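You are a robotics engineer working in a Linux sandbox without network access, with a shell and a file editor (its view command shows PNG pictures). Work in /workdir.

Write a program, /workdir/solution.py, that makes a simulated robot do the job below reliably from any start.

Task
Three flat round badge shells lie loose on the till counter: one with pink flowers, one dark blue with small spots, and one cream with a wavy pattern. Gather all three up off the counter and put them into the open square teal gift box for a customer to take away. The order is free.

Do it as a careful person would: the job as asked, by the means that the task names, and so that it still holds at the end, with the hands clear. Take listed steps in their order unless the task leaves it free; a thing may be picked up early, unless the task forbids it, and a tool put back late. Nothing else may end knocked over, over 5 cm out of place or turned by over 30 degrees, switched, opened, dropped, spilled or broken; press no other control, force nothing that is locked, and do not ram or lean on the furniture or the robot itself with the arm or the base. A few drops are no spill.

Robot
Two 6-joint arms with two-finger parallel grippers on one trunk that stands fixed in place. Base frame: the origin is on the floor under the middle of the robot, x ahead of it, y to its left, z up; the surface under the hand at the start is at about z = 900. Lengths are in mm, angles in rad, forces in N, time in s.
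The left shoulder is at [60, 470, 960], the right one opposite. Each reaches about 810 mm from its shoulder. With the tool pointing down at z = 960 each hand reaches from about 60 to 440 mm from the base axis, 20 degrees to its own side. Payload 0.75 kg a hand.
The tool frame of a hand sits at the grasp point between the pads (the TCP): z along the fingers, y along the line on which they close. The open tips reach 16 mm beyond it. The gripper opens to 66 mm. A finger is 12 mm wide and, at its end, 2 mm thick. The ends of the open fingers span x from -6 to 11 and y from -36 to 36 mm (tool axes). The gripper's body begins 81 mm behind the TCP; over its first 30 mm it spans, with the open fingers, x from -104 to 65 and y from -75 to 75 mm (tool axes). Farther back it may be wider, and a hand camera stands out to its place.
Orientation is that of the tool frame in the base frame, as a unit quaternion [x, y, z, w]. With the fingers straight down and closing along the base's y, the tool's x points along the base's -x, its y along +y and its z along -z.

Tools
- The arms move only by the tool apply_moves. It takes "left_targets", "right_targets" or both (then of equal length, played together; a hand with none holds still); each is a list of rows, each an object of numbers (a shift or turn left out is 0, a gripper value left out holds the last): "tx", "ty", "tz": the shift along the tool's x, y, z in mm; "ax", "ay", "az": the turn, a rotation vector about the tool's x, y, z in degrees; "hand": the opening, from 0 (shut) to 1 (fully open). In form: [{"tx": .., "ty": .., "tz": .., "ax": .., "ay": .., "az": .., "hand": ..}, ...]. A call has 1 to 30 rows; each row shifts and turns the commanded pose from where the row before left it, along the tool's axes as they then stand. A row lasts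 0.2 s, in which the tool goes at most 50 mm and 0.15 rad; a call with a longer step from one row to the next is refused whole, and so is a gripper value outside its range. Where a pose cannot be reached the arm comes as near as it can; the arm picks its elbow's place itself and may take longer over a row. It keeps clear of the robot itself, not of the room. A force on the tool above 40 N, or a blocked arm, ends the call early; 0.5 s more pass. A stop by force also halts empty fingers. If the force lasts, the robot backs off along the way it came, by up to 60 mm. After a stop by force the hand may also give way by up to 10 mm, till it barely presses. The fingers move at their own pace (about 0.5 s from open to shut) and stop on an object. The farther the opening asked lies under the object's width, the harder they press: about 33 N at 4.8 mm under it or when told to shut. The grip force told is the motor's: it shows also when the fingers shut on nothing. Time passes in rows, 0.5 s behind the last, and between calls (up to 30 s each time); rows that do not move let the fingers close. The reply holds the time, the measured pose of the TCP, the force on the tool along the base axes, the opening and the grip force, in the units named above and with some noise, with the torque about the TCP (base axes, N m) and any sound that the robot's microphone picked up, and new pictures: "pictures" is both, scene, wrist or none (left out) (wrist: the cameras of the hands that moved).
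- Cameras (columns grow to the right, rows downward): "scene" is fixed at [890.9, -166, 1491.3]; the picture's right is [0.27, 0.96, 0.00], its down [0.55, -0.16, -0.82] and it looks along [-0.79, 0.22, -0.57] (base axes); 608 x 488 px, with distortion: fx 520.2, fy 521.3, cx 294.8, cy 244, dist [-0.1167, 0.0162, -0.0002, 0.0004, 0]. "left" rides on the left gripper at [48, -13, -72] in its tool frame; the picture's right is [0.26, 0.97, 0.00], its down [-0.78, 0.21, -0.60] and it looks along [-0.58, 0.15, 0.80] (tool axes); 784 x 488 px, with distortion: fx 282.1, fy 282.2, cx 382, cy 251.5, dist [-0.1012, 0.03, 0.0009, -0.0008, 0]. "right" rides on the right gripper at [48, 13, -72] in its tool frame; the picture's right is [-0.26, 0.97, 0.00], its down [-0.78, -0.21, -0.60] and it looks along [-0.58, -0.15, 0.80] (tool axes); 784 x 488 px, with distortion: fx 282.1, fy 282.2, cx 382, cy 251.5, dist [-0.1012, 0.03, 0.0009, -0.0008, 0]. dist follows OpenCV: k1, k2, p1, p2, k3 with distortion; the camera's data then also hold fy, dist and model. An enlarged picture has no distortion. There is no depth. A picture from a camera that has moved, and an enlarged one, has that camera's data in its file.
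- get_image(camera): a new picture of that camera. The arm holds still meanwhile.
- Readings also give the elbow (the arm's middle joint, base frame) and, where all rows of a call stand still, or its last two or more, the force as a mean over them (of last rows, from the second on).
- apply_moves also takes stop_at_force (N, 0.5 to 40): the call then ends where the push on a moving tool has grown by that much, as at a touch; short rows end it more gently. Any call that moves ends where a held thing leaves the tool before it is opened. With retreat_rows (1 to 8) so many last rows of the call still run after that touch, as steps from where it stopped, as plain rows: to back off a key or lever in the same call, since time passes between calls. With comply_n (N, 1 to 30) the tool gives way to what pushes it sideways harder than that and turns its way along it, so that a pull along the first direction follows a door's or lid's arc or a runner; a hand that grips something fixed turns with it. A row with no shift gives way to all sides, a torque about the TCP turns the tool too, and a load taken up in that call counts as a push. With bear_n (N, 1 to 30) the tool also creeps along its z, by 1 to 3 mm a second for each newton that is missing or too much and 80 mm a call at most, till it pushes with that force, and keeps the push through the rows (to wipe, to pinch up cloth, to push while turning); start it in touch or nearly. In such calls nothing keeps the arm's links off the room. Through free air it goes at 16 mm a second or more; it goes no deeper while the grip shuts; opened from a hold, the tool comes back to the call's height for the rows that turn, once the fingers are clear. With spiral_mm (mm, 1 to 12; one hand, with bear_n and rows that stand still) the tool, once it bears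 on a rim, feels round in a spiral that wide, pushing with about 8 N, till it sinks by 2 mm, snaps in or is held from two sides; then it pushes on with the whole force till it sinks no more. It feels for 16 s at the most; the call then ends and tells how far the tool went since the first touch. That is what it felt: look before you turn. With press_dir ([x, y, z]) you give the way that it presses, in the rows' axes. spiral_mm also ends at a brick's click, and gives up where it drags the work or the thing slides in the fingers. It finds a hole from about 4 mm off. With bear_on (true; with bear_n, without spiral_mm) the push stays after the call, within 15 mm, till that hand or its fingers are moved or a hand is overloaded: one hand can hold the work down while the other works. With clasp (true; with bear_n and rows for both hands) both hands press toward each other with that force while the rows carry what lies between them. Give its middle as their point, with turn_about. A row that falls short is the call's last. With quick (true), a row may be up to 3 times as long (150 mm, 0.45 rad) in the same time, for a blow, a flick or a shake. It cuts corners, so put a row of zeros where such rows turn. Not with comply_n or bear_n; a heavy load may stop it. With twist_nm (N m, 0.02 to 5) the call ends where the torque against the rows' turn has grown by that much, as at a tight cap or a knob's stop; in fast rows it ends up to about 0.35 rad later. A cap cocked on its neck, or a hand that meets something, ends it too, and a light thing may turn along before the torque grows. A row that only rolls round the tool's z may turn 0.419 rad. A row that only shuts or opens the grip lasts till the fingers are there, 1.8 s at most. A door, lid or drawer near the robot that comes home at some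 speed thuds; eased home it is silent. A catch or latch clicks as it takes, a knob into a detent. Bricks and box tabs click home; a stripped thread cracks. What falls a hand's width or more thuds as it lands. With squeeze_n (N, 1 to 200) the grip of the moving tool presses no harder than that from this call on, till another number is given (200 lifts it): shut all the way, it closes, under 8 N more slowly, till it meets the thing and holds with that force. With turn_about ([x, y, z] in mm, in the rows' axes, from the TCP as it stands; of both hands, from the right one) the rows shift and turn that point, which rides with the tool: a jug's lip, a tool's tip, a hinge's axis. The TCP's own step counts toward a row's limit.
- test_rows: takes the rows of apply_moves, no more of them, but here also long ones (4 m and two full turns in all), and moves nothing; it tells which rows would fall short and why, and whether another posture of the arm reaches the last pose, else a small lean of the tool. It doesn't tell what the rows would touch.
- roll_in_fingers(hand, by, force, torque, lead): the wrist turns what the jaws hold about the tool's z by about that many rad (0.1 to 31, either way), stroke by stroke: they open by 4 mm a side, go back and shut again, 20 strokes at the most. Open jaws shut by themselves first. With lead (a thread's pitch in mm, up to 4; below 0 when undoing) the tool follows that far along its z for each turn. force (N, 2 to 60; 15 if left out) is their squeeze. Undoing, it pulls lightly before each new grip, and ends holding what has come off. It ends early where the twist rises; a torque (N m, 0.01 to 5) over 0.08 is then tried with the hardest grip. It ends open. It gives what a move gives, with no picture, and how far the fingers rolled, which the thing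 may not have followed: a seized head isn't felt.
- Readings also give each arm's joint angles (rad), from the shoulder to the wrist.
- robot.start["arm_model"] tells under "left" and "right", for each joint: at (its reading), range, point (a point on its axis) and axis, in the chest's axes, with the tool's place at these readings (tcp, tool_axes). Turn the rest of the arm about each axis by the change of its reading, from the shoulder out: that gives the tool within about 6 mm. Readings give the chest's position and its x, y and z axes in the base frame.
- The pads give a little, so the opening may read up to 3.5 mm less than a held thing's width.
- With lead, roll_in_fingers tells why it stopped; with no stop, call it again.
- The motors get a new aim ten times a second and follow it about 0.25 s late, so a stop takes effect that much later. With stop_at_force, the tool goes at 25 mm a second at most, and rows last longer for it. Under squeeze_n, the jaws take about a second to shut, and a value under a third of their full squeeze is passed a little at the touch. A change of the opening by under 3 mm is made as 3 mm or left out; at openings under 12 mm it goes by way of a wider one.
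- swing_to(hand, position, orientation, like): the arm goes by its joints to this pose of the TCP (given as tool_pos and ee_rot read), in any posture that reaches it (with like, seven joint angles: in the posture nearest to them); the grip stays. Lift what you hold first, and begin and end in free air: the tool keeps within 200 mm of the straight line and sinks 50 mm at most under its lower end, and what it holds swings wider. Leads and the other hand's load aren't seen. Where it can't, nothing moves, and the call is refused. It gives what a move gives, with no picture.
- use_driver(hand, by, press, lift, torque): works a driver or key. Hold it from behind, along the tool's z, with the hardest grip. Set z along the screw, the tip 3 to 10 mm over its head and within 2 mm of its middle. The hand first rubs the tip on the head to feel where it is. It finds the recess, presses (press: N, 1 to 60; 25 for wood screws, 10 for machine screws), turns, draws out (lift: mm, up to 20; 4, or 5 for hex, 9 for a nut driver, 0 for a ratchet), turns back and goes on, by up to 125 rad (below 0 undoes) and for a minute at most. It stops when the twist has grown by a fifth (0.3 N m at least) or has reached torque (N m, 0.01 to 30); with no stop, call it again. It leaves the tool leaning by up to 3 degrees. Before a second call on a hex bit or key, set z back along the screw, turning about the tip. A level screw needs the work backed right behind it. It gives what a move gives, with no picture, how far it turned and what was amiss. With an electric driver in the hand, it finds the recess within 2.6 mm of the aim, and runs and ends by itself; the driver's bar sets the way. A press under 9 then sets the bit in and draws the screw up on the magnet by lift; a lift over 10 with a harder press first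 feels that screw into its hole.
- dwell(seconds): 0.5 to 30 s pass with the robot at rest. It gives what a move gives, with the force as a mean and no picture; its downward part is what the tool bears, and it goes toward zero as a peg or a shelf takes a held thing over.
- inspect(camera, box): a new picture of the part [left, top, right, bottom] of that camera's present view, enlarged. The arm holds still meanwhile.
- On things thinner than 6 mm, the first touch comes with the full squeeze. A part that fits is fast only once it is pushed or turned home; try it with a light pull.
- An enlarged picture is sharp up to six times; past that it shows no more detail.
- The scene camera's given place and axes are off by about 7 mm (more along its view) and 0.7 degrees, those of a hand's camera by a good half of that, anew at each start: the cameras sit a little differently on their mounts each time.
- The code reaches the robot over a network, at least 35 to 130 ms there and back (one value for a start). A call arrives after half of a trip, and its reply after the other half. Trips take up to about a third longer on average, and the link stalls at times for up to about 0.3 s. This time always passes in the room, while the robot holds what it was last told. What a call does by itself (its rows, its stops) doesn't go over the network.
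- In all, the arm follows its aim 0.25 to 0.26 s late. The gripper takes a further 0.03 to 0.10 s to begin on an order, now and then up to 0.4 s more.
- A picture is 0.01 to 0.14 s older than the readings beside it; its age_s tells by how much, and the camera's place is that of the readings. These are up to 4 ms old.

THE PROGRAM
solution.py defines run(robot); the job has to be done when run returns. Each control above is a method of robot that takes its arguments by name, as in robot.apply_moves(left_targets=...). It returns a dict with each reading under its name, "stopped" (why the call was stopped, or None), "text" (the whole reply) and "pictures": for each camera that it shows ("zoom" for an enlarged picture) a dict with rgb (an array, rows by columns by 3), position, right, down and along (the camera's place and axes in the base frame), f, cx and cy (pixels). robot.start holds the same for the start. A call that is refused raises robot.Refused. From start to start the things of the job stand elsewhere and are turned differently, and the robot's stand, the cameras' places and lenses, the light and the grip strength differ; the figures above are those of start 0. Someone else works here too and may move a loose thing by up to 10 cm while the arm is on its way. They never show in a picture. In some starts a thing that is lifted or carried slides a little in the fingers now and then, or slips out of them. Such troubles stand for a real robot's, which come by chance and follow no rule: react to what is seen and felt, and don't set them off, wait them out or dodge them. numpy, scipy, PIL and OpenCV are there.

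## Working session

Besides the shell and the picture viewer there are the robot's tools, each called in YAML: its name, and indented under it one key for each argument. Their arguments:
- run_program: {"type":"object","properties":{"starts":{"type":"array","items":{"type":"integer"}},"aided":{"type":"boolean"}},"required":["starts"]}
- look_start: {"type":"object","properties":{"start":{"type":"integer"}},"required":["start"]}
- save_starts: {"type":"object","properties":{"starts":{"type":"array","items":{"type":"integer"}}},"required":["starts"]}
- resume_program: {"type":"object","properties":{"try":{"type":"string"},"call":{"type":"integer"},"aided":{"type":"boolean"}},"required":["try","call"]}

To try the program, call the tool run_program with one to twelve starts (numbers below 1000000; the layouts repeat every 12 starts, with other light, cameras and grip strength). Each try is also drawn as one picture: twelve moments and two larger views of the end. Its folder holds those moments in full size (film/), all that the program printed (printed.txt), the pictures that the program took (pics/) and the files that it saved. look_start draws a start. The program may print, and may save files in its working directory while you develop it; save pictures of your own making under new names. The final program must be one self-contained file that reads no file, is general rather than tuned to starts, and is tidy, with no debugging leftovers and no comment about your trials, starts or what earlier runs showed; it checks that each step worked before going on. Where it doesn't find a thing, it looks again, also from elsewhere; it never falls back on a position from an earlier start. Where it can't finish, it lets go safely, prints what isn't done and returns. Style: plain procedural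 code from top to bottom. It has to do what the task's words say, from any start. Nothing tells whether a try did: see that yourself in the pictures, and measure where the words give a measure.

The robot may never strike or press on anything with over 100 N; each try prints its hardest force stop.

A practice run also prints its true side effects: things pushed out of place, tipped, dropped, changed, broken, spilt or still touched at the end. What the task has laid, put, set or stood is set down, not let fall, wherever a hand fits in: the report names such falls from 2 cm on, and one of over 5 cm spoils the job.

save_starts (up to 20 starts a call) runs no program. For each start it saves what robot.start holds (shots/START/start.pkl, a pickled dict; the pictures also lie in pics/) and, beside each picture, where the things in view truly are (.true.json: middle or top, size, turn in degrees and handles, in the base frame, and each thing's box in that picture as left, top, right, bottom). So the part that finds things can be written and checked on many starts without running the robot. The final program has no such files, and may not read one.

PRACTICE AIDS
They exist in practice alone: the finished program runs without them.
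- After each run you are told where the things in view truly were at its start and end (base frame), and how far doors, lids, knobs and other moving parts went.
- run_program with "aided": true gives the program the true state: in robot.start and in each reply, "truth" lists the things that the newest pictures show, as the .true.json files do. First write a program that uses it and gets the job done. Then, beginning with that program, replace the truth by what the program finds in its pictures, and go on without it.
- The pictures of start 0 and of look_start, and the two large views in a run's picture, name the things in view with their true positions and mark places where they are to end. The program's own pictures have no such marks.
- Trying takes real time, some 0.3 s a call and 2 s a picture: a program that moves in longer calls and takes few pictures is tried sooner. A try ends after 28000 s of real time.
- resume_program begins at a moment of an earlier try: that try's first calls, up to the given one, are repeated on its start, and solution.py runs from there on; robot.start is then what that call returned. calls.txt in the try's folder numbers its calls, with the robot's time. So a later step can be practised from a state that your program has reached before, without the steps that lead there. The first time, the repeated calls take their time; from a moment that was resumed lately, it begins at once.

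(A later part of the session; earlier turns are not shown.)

```bash
cd /workdir && ls && wc -l src/*.py && cat build.sh && cat src/a_head.py src/a_note.py src/b_geom.py
```

```text
__pycache__
build.sh
conv.py
dev.py
ev.sh
exp005.py
exp006.py
kin.py
lib.py
pics
runs
shots
show.py
sol.py
solution.py
src
start0
t1.py
t10.py
t11.py
t12.py
t13.py
t14.py
t15.py
t16.py
t17.py
t18.py
t19.py
t2.py
t20.py
t21.py
t22.py
t3.py
t4.py
t5.py
t6.py
t7.py
t8.py
t9.py
v
vis.py
   75 src/a_head.py
   13 src/a_note.py
  147 src/b_geom.py
  151 src/c_pics.py
  191 src/d_find.py
  171 src/e_look.py
  194 src/f_plan.py
   97 src/g_move.py
  177 src/h_job.py
 1216 total
#!/bin/sh
cd /workdir && cat src/[a-z]_*.py > ${1:-sol.py}
"""Gather the three badge shells off the counter and lay them in the teal gift box.

The three cameras are lined up with each other on the outlines of the things they see, which
also shows how far each hand truly is from where it is read to be. A badge is gripped by its
rim with the fingertips on the counter; one that the hand nearer the box can't get at is first
laid within its reach by the other. Whenever a step fails, everything is looked for anew.

Lengths are in mm and angles in rad. An aim is (x, y, z, heading, lean) of the fingertips.
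"""
import itertools

import cv2
import numpy as np
from scipy import ndimage
from scipy.optimize import least_squares
from scipy.spatial.transform import Rotation

HANDS = ("left", "right")
UP = np.array([0.0, 0.0, 1.0])

# The counter, and the part of it that is searched (lower and upper corner).
COUNTER = 900.0
AREA = np.array([[230.0, -480.0], [700.0, 400.0]])
BADGE_AREA = np.array([[150.0, -380.0], [660.0, 380.0]])

# A badge: its shell, and the printed face that stands out a little over it.
PRINTS = ("flowered", "dark blue", "cream")
KINDS = PRINTS + ("face-down",)
SHELL_RADIUS, SHELL_HEIGHT = 29.0, 7.0
FACE_RADIUS, FACE_HEIGHT = 33.0, 5.0
RADII = {kind: FACE_RADIUS if kind in PRINTS else SHELL_RADIUS for kind in KINDS}

# The tall things, as blocks (lower and upper corner) about the middle of their foot:
# "blocks" give the outline that is looked for, "solids" what hides things and stands in the
# way, and "margin" the room that is left for rounded or uneven sides.
BOX_HALF, BOX_FLOOR, BOX_HEIGHT = 85.0, 3.0, 80.0
BAG_BLOCKS = [[(-103, -57, 2), (103, 57, 223)]]
PRINTER_BLOCKS = [[(-70, -91, 3), (73, 93, 50)], [(-66, -20, 49), (67, 92, 129)],
                  [(-188, -4, 7), (-69, 75, 11)]]
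SHAPES = {
    "box": dict(paint="teal", symmetry=np.pi / 2, margin=0, blocks=[[(-85, -85, 0), (85, 85, 80)]],
                solids=[[(-85, -85, 0), (-82, 85, 80)], [(82, -85, 0), (85, 85, 80)],
                        [(-85, -85, 0), (85, -82, 80)], [(-85, 82, 0), (85, 85, 80)]]),
    "bag": dict(paint="kraft", symmetry=np.pi, margin=4, blocks=BAG_BLOCKS,
                solids=BAG_BLOCKS + [[(-50, y - 3, 223), (50, y + 3, 341)] for y in (-55, 55)]),
    "printer": dict(paint="grey", symmetry=2 * np.pi, margin=4, blocks=PRINTER_BLOCKS,
                    solids=PRINTER_BLOCKS + [[(-101, 2, 95), (-66, 68, 107)]]),
}

# The arms. Joints: waist, shoulder, elbow, forearm roll, wrist pitch, wrist roll.
SHOULDERS = {"left": np.array([60.0, 470.0, 960.0]), "right": np.array([60.0, -470.0, 960.0])}
UPPER_ARM, FOREARM, HAND_LENGTH = 305.9, 300.0, 199.7
FULL_OPENING, GRIPPED = 66.0, 56.0
TIP = np.array([1.5, 0.0, 16.0])  # midway between the fingertips, tool axes

# How far a camera may be from where it is read to be: shift, and turn about the TCP.
FAR_OFF = np.array([12.0, 12.0, 8.0, 0.06, 0.06, 0.06])

# The longest and the easy distance from shoulder to wrist, and how far the joints are turned.
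LONGEST_SPAN, EASY_SPAN = 594.0, 570.0
JOINT_LIMITS = np.array([[-2.9, -1.5, 0.25, -1.3, 0.3, -3.0], [2.9, 1.35, 2.7, 1.3, 2.16, 3.0]])

# How far each joint rests from its command after turning up (first row) or down.
JOINT_LAG = np.array([[-0.003, 0.000, -0.005, -0.004, -0.006, -0.005],
                      [0.004, 0.040, 0.020, 0.004, 0.010, 0.005]])

# Aims high above everything: at rest over the robot's own stand, and for looking at the counter.
REST = {"left": np.array([150, 320, 1180, -0.9, 0.1]), "right": np.array([150, -320, 1180, 0.9, 0.1])}
LOOKOUTS = [
    {"left": np.array([255, 140, 1185, -0.3, 0.23]), "right": np.array([245, -110, 1185, 0.26, 0.25])},
    {"left": np.array([330, 170, 1170, -0.9, 0.2]), "right": np.array([250, -140, 1150, 0.7, 0.05])},
    {"left": np.array([210, 130, 1150, -0.7, 0.0]), "right": np.array([180, -190, 1180, 0.1, 0.15])},
]
HOVER = 105.0
HANDOVER_COST = 15.0


def note(*things):
    with open("notes.txt", "a") as f, np.printoptions(suppress=True, linewidth=200):
        print(*[np.round(t, 2) if isinstance(t, (float, np.floating, np.ndarray)) else t for t in things], file=f)


def keep(cell, view):
    import copy, pickle
    cell["kept"] = cell.get("kept", 0) + 1
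    state = copy.deepcopy({k: v for k, v in cell.items() if k != "robot"})
    pickle.dump(state, open("kept%02d.pkl" % cell["kept"], "wb"))
    note("kept", cell["kept"])


# ---------------------------------------------------------------- geometry

def spin(vector):
    """The rotation matrix of a rotation vector."""
    return cv2.Rodrigues(np.array(vector, float))[0]


def turn(axis, angle):
    return spin([angle * (axis == name) for name in "xyz"])


def spin_between(a, b):
    """The rotation vector, in base axes, that turns orientation a into b."""
    return Rotation.from_matrix(b @ a.T).as_rotvec()


def unit(v):
    return v / (np.linalg.norm(v, axis=-1, keepdims=True) + 1e-12)


def tool_pose(aim):
    """The TCP and tool axes for an aim (x, y, z, heading, lean) of the fingertips.

    The fingers point down with their tips level, lean toward the heading and close across it.
    """
    rot = turn("z", aim[3]) @ turn("y", -aim[4]) @ np.diag([-1.0, 1.0, -1.0])
    return aim[:3] - rot @ TIP, rot


def backed(aim, distance):
    """The aim drawn back along the fingers."""
    return aim - distance * np.r_[tool_pose(aim)[1][:, 2], 0, 0]


def to_world(place, points):
    """Points of a thing that stands on the counter at place = (x, y, turn)."""
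    return np.asarray(points, float) @ turn("z", place[2]).T + [place[0], place[1], COUNTER]


def to_local(place, points):
    return (np.asarray(points, float) - [place[0], place[1], COUNTER]) @ turn("z", place[2])


def wrist_reach(hand, pos, rot):
    return pos - HAND_LENGTH * rot[:, 2] - SHOULDERS[hand]


def solve_joints(hand, pos, rot):
    """Joint angles for a tool pose; beyond the arm's reach they point toward it."""
    reach = wrist_reach(hand, pos, rot)
    span = np.clip(np.linalg.norm(reach), 50.0, UPPER_ARM + FOREARM - 1.0)
    waist = np.arctan2(reach[1], reach[0])
    shoulder = (np.arctan2(np.hypot(reach[0], reach[1]), reach[2])
                - np.arccos((UPPER_ARM ** 2 + span ** 2 - FOREARM ** 2) / (2 * UPPER_ARM * span)))
    elbow = np.arccos((span ** 2 - UPPER_ARM ** 2 - FOREARM ** 2) / (2 * UPPER_ARM * FOREARM))
    m = (turn("z", waist) @ turn("y", shoulder + elbow)).T @ rot
    return np.array([waist, shoulder, elbow, np.arctan2(m[1, 2], m[0, 2]),
                     np.arccos(np.clip(m[2, 2], -1, 1)), np.arctan2(m[2, 1], -m[2, 0])])


def link_frames(hand, joints):
    """The poses of the upper arm, the forearm and the tool; z runs along each."""
    upper = turn("z", joints[0]) @ turn("y", joints[1])
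    fore = upper @ turn("y", joints[2])
    tool = fore @ turn("z", joints[3]) @ turn("y", joints[4]) @ turn("z", joints[5])
    elbow = SHOULDERS[hand] + UPPER_ARM * upper[:, 2]
    tcp = elbow + FOREARM * fore[:, 2] + HAND_LENGTH * tool[:, 2]
    return (SHOULDERS[hand], upper), (elbow, fore), (tcp, tool)


def prism(front, back, spacing):
    """Points on a prism between two rectangles, each given as (x0, x1, y0, y1, z)."""
    front, back = np.array(front, float), np.array(back, float)
    points = []
    for share in np.linspace(0, 1, int(abs(front[4] - back[4]) / spacing) + 2):
        x0, x1, y0, y1, z = front + share * (back - front)
        xs = np.linspace(x0, x1, int(abs(x1 - x0) / spacing) + 2)
        ys = np.linspace(y0, y1, int(abs(y1 - y0) / spacing) + 2)
        points += [(x, y, z) for x in xs for y in ys
                   if share == 0 or x in (x0, x1) or y in (y0, y1)]
    return np.array(points)


def gripper_parts(hand):
    """The open gripper in tool axes: the four finger parts, then its body, camera and wrist."""
    side = 1 if hand == "right" else -1
    finger = prism((-3.5, 6.5, 33, 35, 16), (-25, 23, 38, 61, -45), 7)
    slide = prism((-22, 22, 38, 62, -45), (-18, 20, 38, 62, -81), 10)
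    return [finger, slide, finger * [1, -1, 1], slide * [1, -1, 1],
            prism((-22, 24, -75, 75, -81), (-22, 24, -75, 75, -100), 12),
            prism((-104, 34, -24, 24, -88), (-114, 34, -24, 24, -135), 16),
            prism((44, 65, 3 * side, 26 * side, -70), (30, 65, 3 * side, 26 * side, -95), 10),
            prism((-30, 30, -35, 35, -135), (-35, 35, -35, 35, -225), 30)]


GRIPPERS = {hand: gripper_parts(hand) for hand in HANDS}
# All that a held badge may fill as it turns between the fingertips, in tool axes.
LOAD = TIP + FACE_RADIUS * unit(prism((-1, 1, -1, 1, 1), (-1, 1, -1, 1, -0.6), 0.5))
UPPER_PART = prism((-35, 25, -35, 35, 0), (-80, 15, -35, 35, UPPER_ARM), 30)
FORE_PARTS = [prism((-30, 26, -50, 50, -28), (-24, 24, -50, 50, 28), 14),
              prism((-24, 24, -50, 50, 28), (-22, 22, -24, 24, 64), 14),
              prism((-22, 22, -24, 24, 64), (-22, 22, -24, 24, 190), 20),
              prism((-28, 28, -32, 50, 190), (-28, 28, -32, 36, FOREARM + 22), 20)]


def arm_parts(hand, pos, rot, opening=FULL_OPENING):
    """Point sets that outline the gripper's parts and the two links."""
    upper, fore, _ = link_frames(hand, solve_joints(hand, pos, rot))
    inward = np.array([1, 1, -1, -1, 0, 0, 0, 0]) * (FULL_OPENING - opening) / 2
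    return ([(part - [0, dy, 0]) @ rot.T + pos for part, dy in zip(GRIPPERS[hand], inward)]
            + [part @ fore[1].T + fore[0] for part in FORE_PARTS] + [UPPER_PART @ upper[1].T + upper[0]])


def distances(places, points):
    """How far each point lies from the nearest of the tall things; below zero inside one."""
    nearest = np.full(points.shape[:-1], np.inf)
    for name in SHAPES.keys() & places.keys():
        local = to_local(places[name], points)
        for low, high in SHAPES[name]["solids"]:
            out = np.maximum(np.subtract(low, local), local - high)
            gap = np.linalg.norm(np.maximum(out, 0), axis=-1) + np.minimum(out.max(-1), 0)
            nearest = np.minimum(nearest, gap - SHAPES[name]["margin"])
    return nearest


def hidden(places, eye, points):
    """Which points the tall things hide from this eye."""
    behind = np.zeros(points.shape[:-1], bool)
    for name in SHAPES.keys() & places.keys():
        start = to_local(places[name], eye)
        ray = to_local(places[name], points) - start + 1e-9
        for low, high in SHAPES[name]["solids"]:
            a, b = (np.add(low, 0.5) - start) / ray, (np.subtract(high, 0.5) - start) / ray
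            enter, leave = np.minimum(a, b).max(-1), np.maximum(a, b).min(-1)
            behind |= (enter < leave) & (enter > 0) & (enter < 1)
    return behind


def in_box(places, point):
    return "box" in places and abs(to_local(places["box"], point)[:2]).max() < BOX_HALF - 10


def loose(places):
    """The kinds of the badges that are known to lie outside the box."""
    return [kind for kind in KINDS if kind in places]
```

```bash
cd /workdir && cat src/c_pics.py src/d_find.py
```

```text
# ---------------------------------------------------------------- pictures

def tones(rgb):
    """Brightness, red against green and green against blue, as logarithms."""
    log = np.log(rgb + 25.0)
    return np.stack([log.mean(-1), 1.5 * (log[..., 0] - log[..., 1]),
                     1.5 * (log[..., 1] - log[..., 2])], -1).astype(np.float32)


def make_view(picture):
    axes = np.column_stack([picture["right"], picture["down"], picture["along"]])
    rgb = np.asarray(picture["rgb"], np.float32)
    return dict(rgb=rgb, free=np.ones(rgb.shape[:2], np.float32),
                pos=np.array(picture["position"], float),
                axes=Rotation.from_matrix(axes).as_matrix(),
                focal=np.array([picture["f"], picture.get("fy", picture["f"])]),
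                mid=np.array([picture["cx"], picture["cy"]]),
                dist=np.array(picture.get("dist", np.zeros(5)), float))


def project(view, points):
    p = (np.asarray(points, float) - view["pos"]) @ view["axes"]
    depth = np.maximum(p[..., 2], 1e-3)
    x, y = p[..., 0] / depth, p[..., 1] / depth
    r2 = np.minimum(x * x + y * y, 4.0)
    k1, k2, p1, p2, k3 = view["dist"]
    gain = 1 + r2 * (k1 + r2 * (k2 + r2 * k3))
    uv = np.stack([x * gain + 2 * p1 * x * y + p2 * (r2 + 2 * x * x),
                   y * gain + p1 * (r2 + 2 * y * y) + 2 * p2 * x * y], -1)
    return np.clip(uv * view["focal"] + view["mid"], -5e3, 5e3)


def sample(image, uv):
    """The image's values at these pixels, and zero outside of it."""
    flat = uv.reshape(-1, uv.shape[-2], 2).astype(np.float32)
    return cv2.remap(image, flat, None, cv2.INTER_LINEAR).reshape(uv.shape[:-1] + image.shape[2:])


def cover(view, parts, border):
    """Mark what these convex parts hide, and the picture's own edge, as not free."""
    free = np.zeros_like(view["free"])
    free[2:-2, 2:-2] = view["free"][2:-2, 2:-2]
    for part in parts:
        ahead = part[(part - view["pos"]) @ view["axes"][:, 2] > 12]
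        if len(ahead) > 3:
            hull = cv2.convexHull(np.int32(project(view, ahead)))
            cv2.fillConvexPoly(free, hull, 0)
            cv2.polylines(free, [hull], True, 0, 2 * border)
    return dict(view, free=free)


def top_view(view, height, corners, step):
    """The level plane at this height as seen from above: tones, what is free, the points."""
    x, y = np.meshgrid(np.arange(corners[0][0], corners[1][0], step),
                       np.arange(corners[0][1], corners[1][1], step), indexing="ij")
    points = np.dstack([x, y, np.full(x.shape, height)])
    uv = project(view, points)
    return tones(sample(view["rgb"], uv)), sample(view["free"], uv) > 0.99, points


def edge_field(tone, free):
    """For each pixel, the direction across its edge as a doubled angle; weak edges fade."""
    du, dv = np.gradient(cv2.GaussianBlur(tone, (0, 0), 1.0), axis=(1, 0))
    uu, uv, vv = [(a * b).sum(-1) * free for a, b in ((du, du), (du, dv), (dv, dv))]
    return (np.dstack([uu - vv, 2 * uv]) / (uu + vv + 0.025 ** 2)[..., None]).astype(np.float32)


def line_pieces(a, b, count):
    """Very short pieces (pairs of points) spread along the line from a to b."""
    shares = ((np.arange(count) + 0.5) / count)[:, None, None] + [[-0.002], [0.002]]
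    return np.asarray(a, float) + shares * (np.asarray(b, float) - a)


def ring_pieces(centre, radius, slope=(0.0, 0.0), count=90):
    """Pieces round the edge of a badge."""
    normal = unit(np.array([slope[0], slope[1], 1.0]))
    first = unit(np.cross(normal, [0, 1, 0]))
    angles = (np.arange(count) * 2 * np.pi / count)[:, None, None] + [[-0.003], [0.003]]
    return centre + radius * (np.cos(angles) * first + np.sin(angles) * np.cross(normal, first))


def block_pieces(blocks, spacing):
    """Pieces along all the edges of these blocks."""
    pieces = []
    for block, axis, i, j in itertools.product(np.array(blocks, float), range(3), (0, 1), (0, 1)):
        ends = block.copy()
        ends[:, axis - 1], ends[:, axis - 2] = block[i, axis - 1], block[j, axis - 2]
        pieces.append(line_pieces(*ends, max(1, round(np.ptp(ends[:, axis]) / spacing))))
    return np.vstack(pieces)


def piece_pixels(view, pieces):
    """Where the pieces show in the picture, and the direction across each."""
    uv = project(view, pieces)
    along = unit(uv[..., 1, :] - uv[..., 0, :])
    return uv.mean(-2), np.stack([along[..., 1], -along[..., 0]], -1)


def find_edges(view, uv, across, width):
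    """The clearest edge within this many pixels across each piece, and whether there is one."""
    steps = np.arange(-width - 1.5, width + 1.6, 0.5)
    line = uv[:, None] + steps[:, None] * across[:, None]
    along = (across[:, ::-1] * [-1, 1])[:, None]
    profile = tones(np.mean([sample(view["rgb"], line + k * along) for k in (-1, 0, 1)], 0))
    slope = 2 * np.linalg.norm(
        ndimage.gaussian_filter1d(profile, 1.6, axis=1, order=1, mode="nearest"), axis=2)
    slope *= sample(view["free"], line) > 0.99
    before, here, after = slope[:, :-2], slope[:, 1:-1], slope[:, 2:]
    peak = (here >= before) & (here >= after) & (before > 0) & (after > 0) & (here > 0.02)
    best = np.argmax(peak * np.sqrt(here) * (1 - 0.5 * (steps[1:-1] / (width + 1.5)) ** 2), axis=1)
    row = np.arange(len(uv))
    a, b, c = before[row, best], here[row, best], after[row, best]
    offset = steps[best + 1] + 0.25 * (a - c) / np.minimum(a - 2 * b + c, -1e-9) * peak[row, best]
    return uv + offset[:, None] * across, peak[row, best]


def fit_outline(views, outline, spread, widths, shown=True):
    """Fit an outline to the edges in these views, searching narrower in each round.

    outline(x) gives the pieces, for all views alike or for each; x is expected within spread
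    of zero. Gives x and, by view and piece, which lie on an edge and which are in sight.
    """
    spread = np.asarray(spread, float)
    x = np.zeros(len(spread))

    def pieces(x):
        each = outline(x)
        return zip(views, np.broadcast_to(each, (len(views),) + each.shape[-3:]))

    for width in widths:
        uv, across = map(np.array, zip(*[piece_pixels(*pair) for pair in pieces(x)]))
        hits, found = map(np.array, zip(*map(find_edges, views, uv, across, [width] * len(views))))
        found &= shown

        def gaps(x):
            now = np.array([project(view, each.mean(-2)) for view, each in pieces(x)])
            return ((now - hits) * across).sum(-1)

        def costs(x):
            misses = gaps(x)[found] / max(0.5, width / 6)
            return np.r_[np.sign(misses) * np.sqrt(np.log1p(misses ** 2)), x / spread]

        x = least_squares(costs, x, x_scale=spread, max_nfev=12).x
    in_sight = np.array([sample(view["free"], each) > 0.99 for view, each in zip(views, uv)]) & shown
    return x, found & in_sight & (abs(gaps(x)) < 1.5), in_sight


def share(part, whole):
    return part.sum() / max(whole.sum(), 1)


# ---------------------------------------------------------------- finding things

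def counter_tone(view):
    """The tones of the bare wood, which is the commonest warm colour on the counter."""
    tone, free, _ = top_view(view, COUNTER, [[250, -250], [600, 300]], 5.0)
    warm = tone[free & (tone[..., 1] > -0.1) & (tone[..., 2] > 0.17)]
    return np.median(warm, axis=0) if len(warm) > 50 else np.array([5.3, 0.24, 0.35])


def paint_map(view, paint):
    """How well each pixel fits a colour, from 0 to 1."""
    tone = tones(cv2.GaussianBlur(view["rgb"], (0, 0), 1.0))
    red, yellow, wood = tone[..., 1], tone[..., 2], counter_tone(view)
    fit = {"teal": np.minimum(-0.3 - red, 0.2 - abs(yellow)),
           "kraft": np.minimum(red, yellow - wood[2] - 0.1),
           "grey": np.minimum(red + 0.25, wood[2] - 0.12 - yellow)}[paint]
    return np.clip(0.5 + 6 * fit, 0, 1).astype(np.float32)


def match_shape(view, name, places, paint, edges):
    """How well the thing's colour and edges fit the picture at each of these places."""
    blocks = SHAPES[name]["blocks"]
    pieces = block_pieces(blocks, 55)
    inner = np.vstack([0.9 * block_pieces([block], 80)[:, 0] + 0.1 * np.mean(block, axis=0)
                       for block in blocks])
    scores = np.zeros(len(places))
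    for angle in np.unique(places[:, 2]):
        these = places[:, 2] == angle
        shifts = (places[these] * [1, 1, 0])[:, None]
        uv, across = piece_pixels(view, to_world([0, 0, angle], pieces) + shifts[:, None])
        field = sample(edges, uv)
        agree = (field[..., 0] * (across[..., 0] ** 2 - across[..., 1] ** 2)
                 + field[..., 1] * 2 * across[..., 0] * across[..., 1])
        colour = sample(paint, project(view, to_world([0, 0, angle], inner) + shifts))
        scores[these] = colour.mean(1) + 1.5 * agree.mean(1)
    return scores


def outline_of(name, place):
    if name in KINDS:
        return ring_pieces(place, RADII[name])
    return to_world(place, SHAPE_PIECES[name])


def shape_pieces(name):
    """Pieces along a tall thing's edges; the box's include the corners of its inside."""
    if name != "box":
        return block_pieces(SHAPES[name]["blocks"], 16)
    inside = block_pieces([[(-82, -82, BOX_FLOOR), (82, 82, BOX_HEIGHT)]], 10)
    return np.vstack([block_pieces(SHAPES[name]["blocks"], 6), inside[inside[:, 0, 2] < BOX_HEIGHT - 8]])


SHAPE_PIECES = {name: shape_pieces(name) for name in SHAPES}


def support(name, on_edge, in_sight):
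    """The share of an outline in sight that lies on edges; for the box, of its worse pair of sides."""
    if name != "box":
        return share(on_edge, in_sight)
    runs = abs(SHAPE_PIECES[name][:, 1] - SHAPE_PIECES[name][:, 0]).argmax(1)
    return min((on_edge[:, runs == axis].sum() + 3) / (in_sight[:, runs == axis].sum() + 3)
               for axis in (0, 1))


def refit_thing(views, name, known):
    """How well the views bear out a tall thing near where it is believed to be, and its place."""
    points = outline_of(name, known[name])[:, 0]
    shown = np.array([~hidden(known, view["pos"], points) for view in views])
    x, on_edge, in_sight = fit_outline(views, lambda x: outline_of(name, known[name] + x),
                                       [4, 4, 0.03], (6, 4, 3), shown)
    note("refit", name, known[name] + x, support(name, on_edge, in_sight), on_edge.sum(), in_sight.mean(1))
    return support(name, on_edge, in_sight) * (on_edge.sum() > 15), known[name] + x


def find_thing(views, name, known):
    """Search the counter for the box, bag or printer: how well it shows, and its place."""
    maps = []
    for view in views:
        paint = paint_map(view, SHAPES[name]["paint"])
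        maps.append((view, (paint - 0.5 * ndimage.uniform_filter(paint, 201) - 0.1) * view["free"],
                     edge_field(tones(view["rgb"]), view["free"])))
    places = np.array(list(itertools.product(
        np.arange(*AREA[:, 0], 24.0), np.arange(*AREA[:, 1], 24.0),
        np.arange(0, SHAPES[name]["symmetry"] - 0.01, np.pi / 12))))
    around = np.array(list(itertools.product((-1, 0, 1), repeat=3))) * [1, 1, 1 / 96]
    for step in (12, 6, 3, 3, 1.5):
        scores = sum(match_shape(view, name, places, paint,
                                 cv2.GaussianBlur(edges, (0, 0), step / 2) * (1 + step / 3) ** 0.5)
                     for view, paint, edges in maps)
        ranked, groups = np.column_stack([places, scores])[np.argsort(-scores)], []
        while len(groups) < 4 and len(ranked):
            near = np.linalg.norm(ranked[:, :2] - ranked[0, :2], axis=1) < 90
            groups, ranked = groups + [ranked[near][:40]], ranked[~near]
        places = np.unique((np.vstack(groups)[:, None, :3] + step * around).reshape(-1, 3).round(4), axis=0)
    note("thing", name, np.array([group[0] for group in groups]).round(2).tolist())
    return max((refit_thing(views, name, {**known, name: group[0, :3]}) for group in groups
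                if group[0, 3] > 0.6 * groups[0][0, 3]), key=lambda fit: fit[0], default=(0, None))


def ring_score(edges, radius):
    """How much of a circle of this many pixels runs round each pixel."""
    size = int(radius + 5)
    v, u = np.mgrid[-size:size + 1, -size:size + 1]
    ring = np.exp(-0.5 * ((np.hypot(u, v) - radius) / 0.8) ** 2)
    angle = 2 * np.arctan2(v, u)
    return sum(cv2.filter2D(edges[..., k], -1, ring * wave(angle) / ring.sum(),
                            borderType=cv2.BORDER_CONSTANT) for k, wave in enumerate((np.cos, np.sin)))


def find_discs(view, known, height, corners, radius):
    """The middles of the level circles of about this size and height, the clearest first."""
    step = 1.5
    tone, free, points = top_view(view, height, corners, step)
    edges = edge_field(tone, free & ~hidden(known, view["pos"], points))
    score = np.max([ring_score(edges, k * radius / step) for k in (0.94, 1.0, 1.06, 1.12)], 0)
    peaks = (score == ndimage.maximum_filter(score, 21)) & (score > 0.33)
    discs = []
    for middle in points[peaks][np.argsort(-score[peaks])][:10]:
        moves = np.array([[1, 0, 0], [0, 1, 0], middle - view["pos"]])
        pixels_per_mm = view["focal"][0] / np.linalg.norm(moves[2])
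        x, on_edge, in_sight = fit_outline(
            [view], lambda x: ring_pieces(middle + x[:3] @ moves, radius, x[3:]),
            [3, 3, 0.06, 0.06, 0.06], (3 + 2 * pixels_per_mm, 3, 2),
            ~hidden(known, view["pos"], ring_pieces(middle, radius)[:, 0]))
        if share(on_edge, in_sight) > 0.7 and in_sight.mean() > 0.4:
            discs.append(middle + [x[0], x[1], 0])
    return discs


def badge_kind(view, known, middle, wood):
    """Which badge this disc is by its print or its bare metal back, or None."""
    tone, free, points = top_view(view, middle[2], middle[:2] + np.array([[-30], [30]]), 1.0)
    radius = np.linalg.norm(points - middle, axis=-1)
    shown = free & ~hidden(known, view["pos"], points)
    face = shown & (radius < 0.85 * SHELL_RADIUS)
    if face.sum() < 700:
        return None
    ground = np.median(tone[face], axis=0)
    marks = tone[face] - ground
    bright, red, yellow = ground - wood
    light, dark = np.mean(marks[:, 0] > 0.25), np.mean(marks[:, 0] < -0.45)
    pink = np.mean(marks[:, 1] - 0.5 * marks[:, 2] > 0.22)
    fine = cv2.GaussianBlur(tone, (0, 0), 1) - cv2.GaussianBlur(tone, (0, 0), 4.5)
    detail = np.percentile(np.linalg.norm(fine[face & (radius < 20)], axis=1), 80) if face[30, 30] else 1
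    core = np.mean(abs(tone[face & (radius < 9)][:, 0] - ground[0]) > 0.3) if face[30, 30] else 0
    note("disc", view["name"], middle, bright, red, yellow, light, dark, pink, np.round(detail, 3) * 1000, core)
    if core > 0.6:
        return None
    if detail < 0.04:
        return "face-down" if bright > -0.5 and -0.6 < red < -0.12 and -0.6 < yellow < -0.17 else None
    if bright > -0.15 and red < -0.03 and light < 0.05 and dark < 0.16:
        return "flowered" if pink > 0.06 else "cream"
    if bright < 0 and yellow < -0.45 and red > -0.7 and 0.04 < light < 0.2 and dark < 0.05:
        return "dark blue"
    return None


def find_badges(view, known):
    """The kind and middle of each badge that shows in this view, the clearest first."""
    wood, found = counter_tone(view), []
    for radius in (FACE_RADIUS, SHELL_RADIUS):
        for middle in find_discs(view, known, COUNTER + FACE_HEIGHT, BADGE_AREA, radius):
            kind = badge_kind(view, known, middle, wood)
            if kind and RADII[kind] == radius:
                found.append((kind, middle))
    return found


def finger_pieces(opening):
    """Pieces along the outline of the two fingertips as their camera sees it, in tool axes."""
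    corners = np.array([[11.45, 12.3, -9], [6.45, 1.55, 16], [6.45, 0, 16], [-3.5, 0, 16],
                        [-11.85, 2.2, -9]]) + [0, opening / 2, 0]
    one = np.vstack([line_pieces(corners[0], corners[1], 20),
                     line_pieces(corners[2], corners[3], 12)[2:-2],
                     line_pieces(corners[3], corners[4], 20)])
    return np.vstack([one, one * [1, -1, 1]])


def measure_mount(view, pos, rot, opening):
    """How far a hand's camera sits from its given place (tool axes), and how sure that is."""
    view = dict(view, pos=(view["pos"] - pos) @ rot, axes=rot.T @ view["axes"])
    pieces = finger_pieces(opening)
    shifts = np.mgrid[-14:15, -12:13, -14:15:2].reshape(3, -1).T
    uv, across = piece_pixels(view, pieces - shifts[:, None, None])
    light = tones(cv2.GaussianBlur(view["rgb"], (0, 0), 1.5))[..., 0]
    steps = abs(sample(light, uv + 2.5 * across) - sample(light, uv - 2.5 * across))
    shift = shifts[np.argmax(np.minimum(steps, 0.4).mean(1))]
    x, on_edge, _ = fit_outline([view], lambda x: pieces - shift - x, [2, 2, 2], (4, 2, 2))
    return shift + x, on_edge.mean()
```

```bash
cd /workdir && cat src/e_look.py src/f_plan.py
```

```text
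# ---------------------------------------------------------------- lining up the cameras

def read_pose(cell, arm):
    reply = cell["reply"]
    return (np.array(reply[arm["name"] + "_tool_pos"], float),
            Rotation.from_quat(reply[arm["name"] + "_ee_rot"]).as_matrix())


def true_pose(cell, arm):
    """The tool's pose as read, with the error that its camera has shown."""
    pos, rot = read_pose(cell, arm)
    return pos + arm["error"][:3], spin(arm["error"][3:]) @ rot


def opening_of(cell, arm):
    return cell["reply"][arm["name"] + "_opening"]


def moved_view(view, error):
    """The view shifted by error[:3] and turned about its pivot by error[3:]."""
    twist, pivot = spin(error[3:]), view["pivot"] + error[:3]
    return dict(view, pivot=pivot, pos=pivot + twist @ (view["pos"] - view["pivot"]),
                axes=twist @ view["axes"])


def correct(cell, view, error):
    """Take over a newly found error of this view's camera, for the view and from now on."""
    old = cell[view["name"]]["error"]
    cell[view["name"]]["error"] = np.r_[
        old[:3] + error[:3], spin_between(np.eye(3), spin(error[3:]) @ spin(old[3:]))]
    view.update(moved_view(view, error))


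def camera_view(cell, camera):
    """The camera's picture in the last reply, placed as well as is known, the robot masked."""
    view = make_view(cell["reply"]["pictures"][camera])
    view.update(name=camera, pivot=view["pos"])
    if camera in HANDS:
        arm = cell[camera]
        pos, rot = read_pose(cell, arm)
        if arm["mount_fit"] < 0.93 and opening_of(cell, arm) > FULL_OPENING - 1:
            mount, fit = measure_mount(view, pos, rot, opening_of(cell, arm))
            if fit > arm["mount_fit"]:
                arm.update(mount=mount, mount_fit=fit)
        view.update(pos=view["pos"] + rot @ arm["mount"], pivot=pos)
    parts = []
    for hand in HANDS:
        pos, rot = true_pose(cell, cell[hand])
        parts += arm_parts(hand, pos, rot, opening_of(cell, cell[hand]))
        parts += [LOAD @ rot.T + pos] if cell[hand]["holds"] else []
    return cover(moved_view(view, cell[camera]["error"]), parts, 3)


def on_level(view, uv, height):
    """The point at this height that shows at this pixel."""
    lens = np.array([[view["focal"][0], 0, view["mid"][0]],
                     [0, view["focal"][1], view["mid"][1]], [0, 0, 1]])
    ray = view["axes"] @ np.r_[cv2.undistortPoints(uv[None, None], lens, view["dist"])[0, 0], 1]
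    return view["pos"] + ray * (height - view["pos"][2]) / ray[2]


def merge_badges(cell, views):
    """The badges in all these views, each view being brought onto those before it."""
    places, badges = cell["places"], []
    for view in views:
        shared, fresh = [], []
        for kind, middle in find_badges(view, places):
            near = [old for other, old in badges if other == kind and np.linalg.norm(old - middle) < 75]
            if not near:
                fresh.append((kind, project(view, middle)))
            elif kind in PRINTS and not in_box(places, middle):
                shared.append((near[0], project(view, middle)))

        def costs(error):
            misses = [project(moved_view(view, error), old) - uv for old, uv in shared]
            return np.r_[np.ravel(misses) / 1.5, error / FAR_OFF]

        correct(cell, view, least_squares(costs, np.zeros(6), x_scale=FAR_OFF).x)
        badges += [(kind, on_level(view, uv, COUNTER + FACE_HEIGHT)) for kind, uv in fresh]
    return badges


def align(cell, views, camera_slacks, widths):
    """Move the views and the things until the outlines lie on the pictures' edges.

    Gives for each thing how well its outline is borne out.
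    """
    places = cell["places"]
    names = [name for name in ("box", "printer") + KINDS if name in places]
    slacks = [[4, 4, 0.03] if name in SHAPES else [4, 4, 0.2] for name in names]
    outlines = [outline_of(name, places[name]) for name in names]
    owners = np.repeat(names, [len(pieces) for pieces in outlines])
    shown = np.array([~hidden(places, view["pos"], np.vstack(outlines)[:, 0]) for view in views])

    def split(x):
        return x[:6 * len(views)].reshape(-1, 6), x[6 * len(views):].reshape(-1, 3)

    def outline(x):
        errors, moves = split(x)
        pieces = np.vstack([outline_of(name, places[name] + move) for name, move in zip(names, moves)])
        return np.array([(pieces - view["pivot"] - error[:3]) @ spin(error[3:]) + view["pivot"]
                         for view, error in zip(views, errors)])

    x, on_edge, in_sight = fit_outline(views, outline, np.concatenate(camera_slacks + slacks),
                                       widths, shown)
    errors, moves = split(x)
    for view, error in zip(views, errors):
        correct(cell, view, error)
    for name, move in zip(names, moves):
        places[name] = places[name] + move
    fits = {name: support(name, on_edge[:, owners == name], in_sight[:, owners == name])
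            for name in names}
    note("align", views[-1]["name"], (errors[-1] * [1, 1, 1, 57.3, 57.3, 57.3]).round(1), (on_edge.sum(1) / (in_sight.sum(1) + 1e-9)).round(2), "|", *["%s %.2f %s %s;" % (n[:4], fits[n], in_sight[:, owners == n].sum(1), (m * [1, 1, 57.3 if n in SHAPES else 1]).round(1)) for n, m in zip(names, moves)])
    return fits


def update_thing(cell, views, name, least):
    """Check a tall thing's place, and look for it anew where that fails; False if it doesn't show."""
    places = cell["places"]
    fit, place = refit_thing(views, name, places) if name in places else (0, None)
    if fit < 0.5:
        found = find_thing(views, name, {other: places[other] for other in places if other != name})
        fit, place = found if found[0] > fit else (fit, place)
    if fit < least:
        return False
    if name in places:
        symmetry = SHAPES[name]["symmetry"]
        place[2] -= symmetry * np.round((place[2] - places[name][2]) / symmetry)
    places[name] = place
    return True


def sort_badges(cell, badges):
    """Note which of the badges that were seen lie loose, and which are new in the box."""
    places, boxed = cell["places"], cell["boxed"]
    for kind, middle in sorted(badges, key=lambda badge: (badge[0] not in PRINTS, in_box(places, badge[1]))):
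        local = to_local(places["box"], middle)
        if kind in PRINTS and not in_box(places, middle):
            boxed[:] = [each for each in boxed if each[0] != kind]
            places.setdefault(kind, middle)
        elif len(boxed) + len(loose(places)) >= len(PRINTS):
            continue
        elif not in_box(places, middle):
            places.setdefault(kind, middle)
        elif all(np.linalg.norm(local[:2] - old[:2]) > 15 and (other != kind or kind not in PRINTS)
                 for other, old in boxed) and kind not in places:
            boxed.append((kind, local + BOX_FLOOR * UP))


def update_places(cell, views):
    """Find the badges and the tall things in these views; False if the box doesn't show."""
    places = cell["places"]
    for kind in KINDS:
        places.pop(kind, None)
    badges = merge_badges(cell, views)
    update_thing(cell, views, "printer", 0.25)
    if not update_thing(cell, views, "box", 0.2):
        return False
    sort_badges(cell, badges)
    fits = align(cell, views, [FAR_OFF / 3] * len(views), (14, 9, 6, 4, 2))

    # The pictures only tie the cameras to each other; the arms tie them to the base frame.
    drift = np.mean([cell[hand]["error"][:2] for hand in HANDS], axis=0)
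    for view in views:
        correct(cell, view, np.r_[-drift, 0, 0, 0, 0])
    for place in places.values():
        place[:2] -= drift
    update_thing(cell, views, "bag", 0.45)
    return fits["box"] > 0.55


# ---------------------------------------------------------------- planning

def other_hand(hand):
    return HANDS[1 - HANDS.index(hand)]


def span_of(hand, aim):
    return np.linalg.norm(wrist_reach(hand, *tool_pose(aim)))


def can_reach(hand, aim):
    if span_of(hand, aim) > LONGEST_SPAN:
        return False
    joints = solve_joints(hand, *tool_pose(aim))
    return 0.3 < joints[4] < PITCH_LIMIT and abs(joints[5]) < ROLL_LIMIT and abs(joints[3]) < 1.2


def raised(hand, aim, distance):
    """The aim drawn back along the fingers, and toward the shoulder as far as the reach asks."""
    aim = backed(aim, distance)
    inward = -unit(wrist_reach(hand, *tool_pose(aim)) * [1, 1, 0])
    while span_of(hand, aim) > LONGEST_SPAN - 2:
        aim[:3] += 3 * inward
    return aim


def line(start, end, size=22.0):
    """Aims in even steps from behind the start up to the end."""
    count = int(max(np.linalg.norm(end[:3] - start[:3]) / size,
                    np.linalg.norm(end[3:] - start[3:]) / size * 200)) + 1
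    return list(np.linspace(start, end, count + 1)[1:])


def room_at(places, hand, aim, load=None):
    """How near the arm, with what it holds (points in tool axes), comes to the tall things."""
    pos, rot = tool_pose(aim)
    parts = arm_parts(hand, pos, rot) + ([] if load is None else [load @ rot.T + pos])
    return distances(places, np.vstack(parts)).min()


def low_aim(point, heading, lean):
    """The aim at which the fingertips just touch the surface at this point."""
    return np.array([point[0], point[1], point[2] + 5 * abs(np.sin(lean)), heading, lean])


def posture_cost(hand, aim):
    """What a posture costs before any obstacle is looked at."""
    if not can_reach(hand, aim):
        return np.inf
    joints = solve_joints(hand, *tool_pose(aim))
    span = max(span_of(hand, aim), span_of(hand, backed(aim, HOVER)) - 10)
    return 12 * abs(aim[4]) + 3 * joints[5] ** 2 + max(0, span - EASY_SPAN) / 3


def room_cost(places, hand, aim, kind, load):
    """What it costs to come down on this aim near the tall things and the other badges."""
    hover = raised(hand, aim, HOVER)
    if not can_reach(hand, hover):
        return np.inf
    room = np.inf
    for step in [aim, backed(aim, 25), backed(aim, 50), backed(aim, 75), hover]:
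        room = min(room, room_at(places, hand, step, load))
        if room < 1.5:
            return np.inf
    pos, rot = tool_pose(aim)
    tips = np.array([[x, y, TIP[2]] for x in (-4, 7) for y in (-36, 36)]) @ rot.T + pos
    gap = min([np.linalg.norm(tips[:, :2] - places[other][:2], axis=1).min() - SHELL_RADIUS
               for other in KINDS if other != kind and other in places
               and places[other][2] > aim[2] - 3], default=np.inf)
    return (max(0, 18 - room) ** 2 / 10 + 2 * max(0, 9 - room) ** 2
            + np.clip(10 - gap, 0, 16) ** 2 / 5)


def cheapest(places, hand, choices, kind, load=None):
    """The cheapest of these (cost, aim) pairs, with posture and room counted in."""
    choices = [(cost + posture_cost(hand, aim), aim) for cost, aim in choices]
    best = (np.inf, None)
    for cost, aim in sorted(choices, key=lambda choice: choice[0]):
        if cost >= best[0]:
            break
        cost += room_cost(places, hand, aim, kind, load)
        if cost < best[0]:
            best = (cost, aim)
    return best


def outward(hand, point):
    return np.arctan2(point[1] - SHOULDERS[hand][1], point[0] - SHOULDERS[hand][0])


def plan_grip(places, hand, kind, point, failed=()):
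    """The best way to take a badge at this point; ways that have failed cost more."""
    choices = []
    for swing, lean in itertools.product(np.radians(np.arange(-165, 166, 7.5)),
                                         np.radians(np.arange(-10, 31, 5))):
        aim = low_aim([point[0], point[1], COUNTER], outward(hand, point) + swing, lean)
        tried = sum(np.linalg.norm(old[:2] - aim[:2]) < 12 and abs(old[3] - aim[3]) < 0.3
                    for old in failed)
        choices.append((8 * tried, aim))
    return cheapest(places, hand, choices, kind)


def level_load(lean):
    """The rim of a badge that was gripped at this lean, in tool axes."""
    return (ring_pieces(3.5 * UP, count=24)[:, 0] * [0.9, 0.9, 1]) @ tool_pose(
        np.array([0, 0, 0, 0, lean]))[1] + TIP


def plan_box_spot(places, hand, kind, grip_lean, load):
    """The best way to lay a held badge in the box: beside the others, or else across them."""
    others = [places[other] for other in KINDS if other != kind and other in places]
    choices = []
    for quarter, ahead in itertools.product(range(4), (-33, -16, 0, 16, 33)):
        side = places["box"] + [0, 0, quarter * np.pi / 2]
        point = to_world(side, [ahead, 0, BOX_FLOOR])
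        heading = outward(hand, point) + (side[2] - outward(hand, point) + np.pi) % (2 * np.pi) - np.pi
        overlaps = [max(0, 2 * SHELL_RADIUS - np.linalg.norm(point[:2] - other[:2])) for other in others]
        point[2] += SHELL_HEIGHT * any(overlaps)
        cost = sum(np.square(overlaps)) / 150 + (0 if any(overlaps) else (33 - abs(ahead)) / 5)
        choices += [(cost + 60 * (lean - grip_lean) ** 2, low_aim(point, heading, lean))
                    for lean in np.radians(np.arange(-5, 26, 5))]
    return cheapest(places, hand, choices, kind, load)


def bare_spots(views, places):
    """Points where the views show nothing but wood round a badge's room."""
    votes = 0
    for view in views:
        tone, free, points = top_view(view, COUNTER, BADGE_AREA, 3.0)
        off = abs(cv2.GaussianBlur(tone, (0, 0), 0.7) - counter_tone(view))
        wood = (off[..., 0] < 0.4) & (off[..., 1] < 0.17) & (off[..., 2] < 0.2)
        votes = votes + (free & ~hidden(places, view["pos"], points)) * np.where(wood, 1, -1)
    clear = 3.0 * ndimage.distance_transform_edt(votes > 0) > 45
    return points[::7, ::7][clear[::7, ::7]]


def plan_handover(places, spots, hand, kind, grip_lean, load):
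    """The best way to lay a held badge on the counter where the other hand can take it."""
    far = np.maximum(*[np.linalg.norm(spots[:, :2] - SHOULDERS[each][:2], axis=1) for each in HANDS])
    cramped = np.maximum(0, 90 - distances(places, spots + 40 * UP))
    best = (np.inf, None)
    for point in spots[np.argsort(far + cramped)][:6]:
        choices = [(60 * (lean - grip_lean) ** 2, low_aim(point, outward(hand, point) + swing, lean))
                   for swing in np.radians(np.arange(-90, 91, 15))
                   for lean in np.radians(np.arange(0, 26, 5))]
        cost, aim = cheapest(places, hand, choices, kind, load)
        if cost < best[0]:
            cost += plan_grip(places, other_hand(hand), kind, point)[0]
        if cost < best[0]:
            best = (cost, aim)
    return best


def choose_job(cell, kinds):
    """The easiest next job as (kind, hand, grip, to_box), or None if no badge can be gripped."""
    places, best = cell["places"], (np.inf, None)
    nearer = min(HANDS, key=lambda hand: np.linalg.norm(places["box"][:2] - SHOULDERS[hand][:2]))
    for hand, kind in itertools.product((nearer, other_hand(nearer)), kinds):
        cost, grip = plan_grip(places, hand, kind, places[kind], cell[hand]["failed"])
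        note("grip", kind, hand, cost, grip is not None and grip * [1, 1, 1, 57.3, 57.3])
        if cost >= best[0]:
            continue
        load = level_load(grip[4])
        direct = cost + plan_box_spot(places, hand, kind, grip[4], load)[0]
        note("   box", direct)
        if direct < best[0]:
            best = (direct, (kind, hand, grip, True))
        if hand != nearer and cost + HANDOVER_COST < best[0]:
            relayed = (cost + HANDOVER_COST + plan_box_spot(places, nearer, kind, grip[4], load)[0]
                       + plan_handover(places, cell["spots"], hand, kind, grip[4], load)[0])
            note("   handover", relayed)
            if relayed < best[0]:
                best = (relayed, (kind, hand, grip, False))
    return best[1]


def plan_route(places, hand, start, end, load):
    """The lowest way from one aim to another that keeps well clear of the tall things."""
    ends = min(room_at(places, hand, aim, load) for aim in (start, end))
    routes = [[]] + [[raised(hand, aim, max(0, height - aim[2])) for aim in (start, end)]
                     for height in (1030, 1070, 1110, 1160)] + [[LOOKOUTS[0][hand]]]
    best = (-np.inf, None)
    for corners in routes:
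        corners = [start] + corners + [end]
        route = [aim for a, b in zip(corners, corners[1:]) for aim in line(a, b)]
        room = min(room_at(places, hand, aim, load) - 50 * (not can_reach(hand, aim)) for aim in route)
        if room >= min(30, ends - 1):
            return route
        if room > best[0]:
            best = (room, route)
    note("tight route", best[0], ends)
    return best[1]
```

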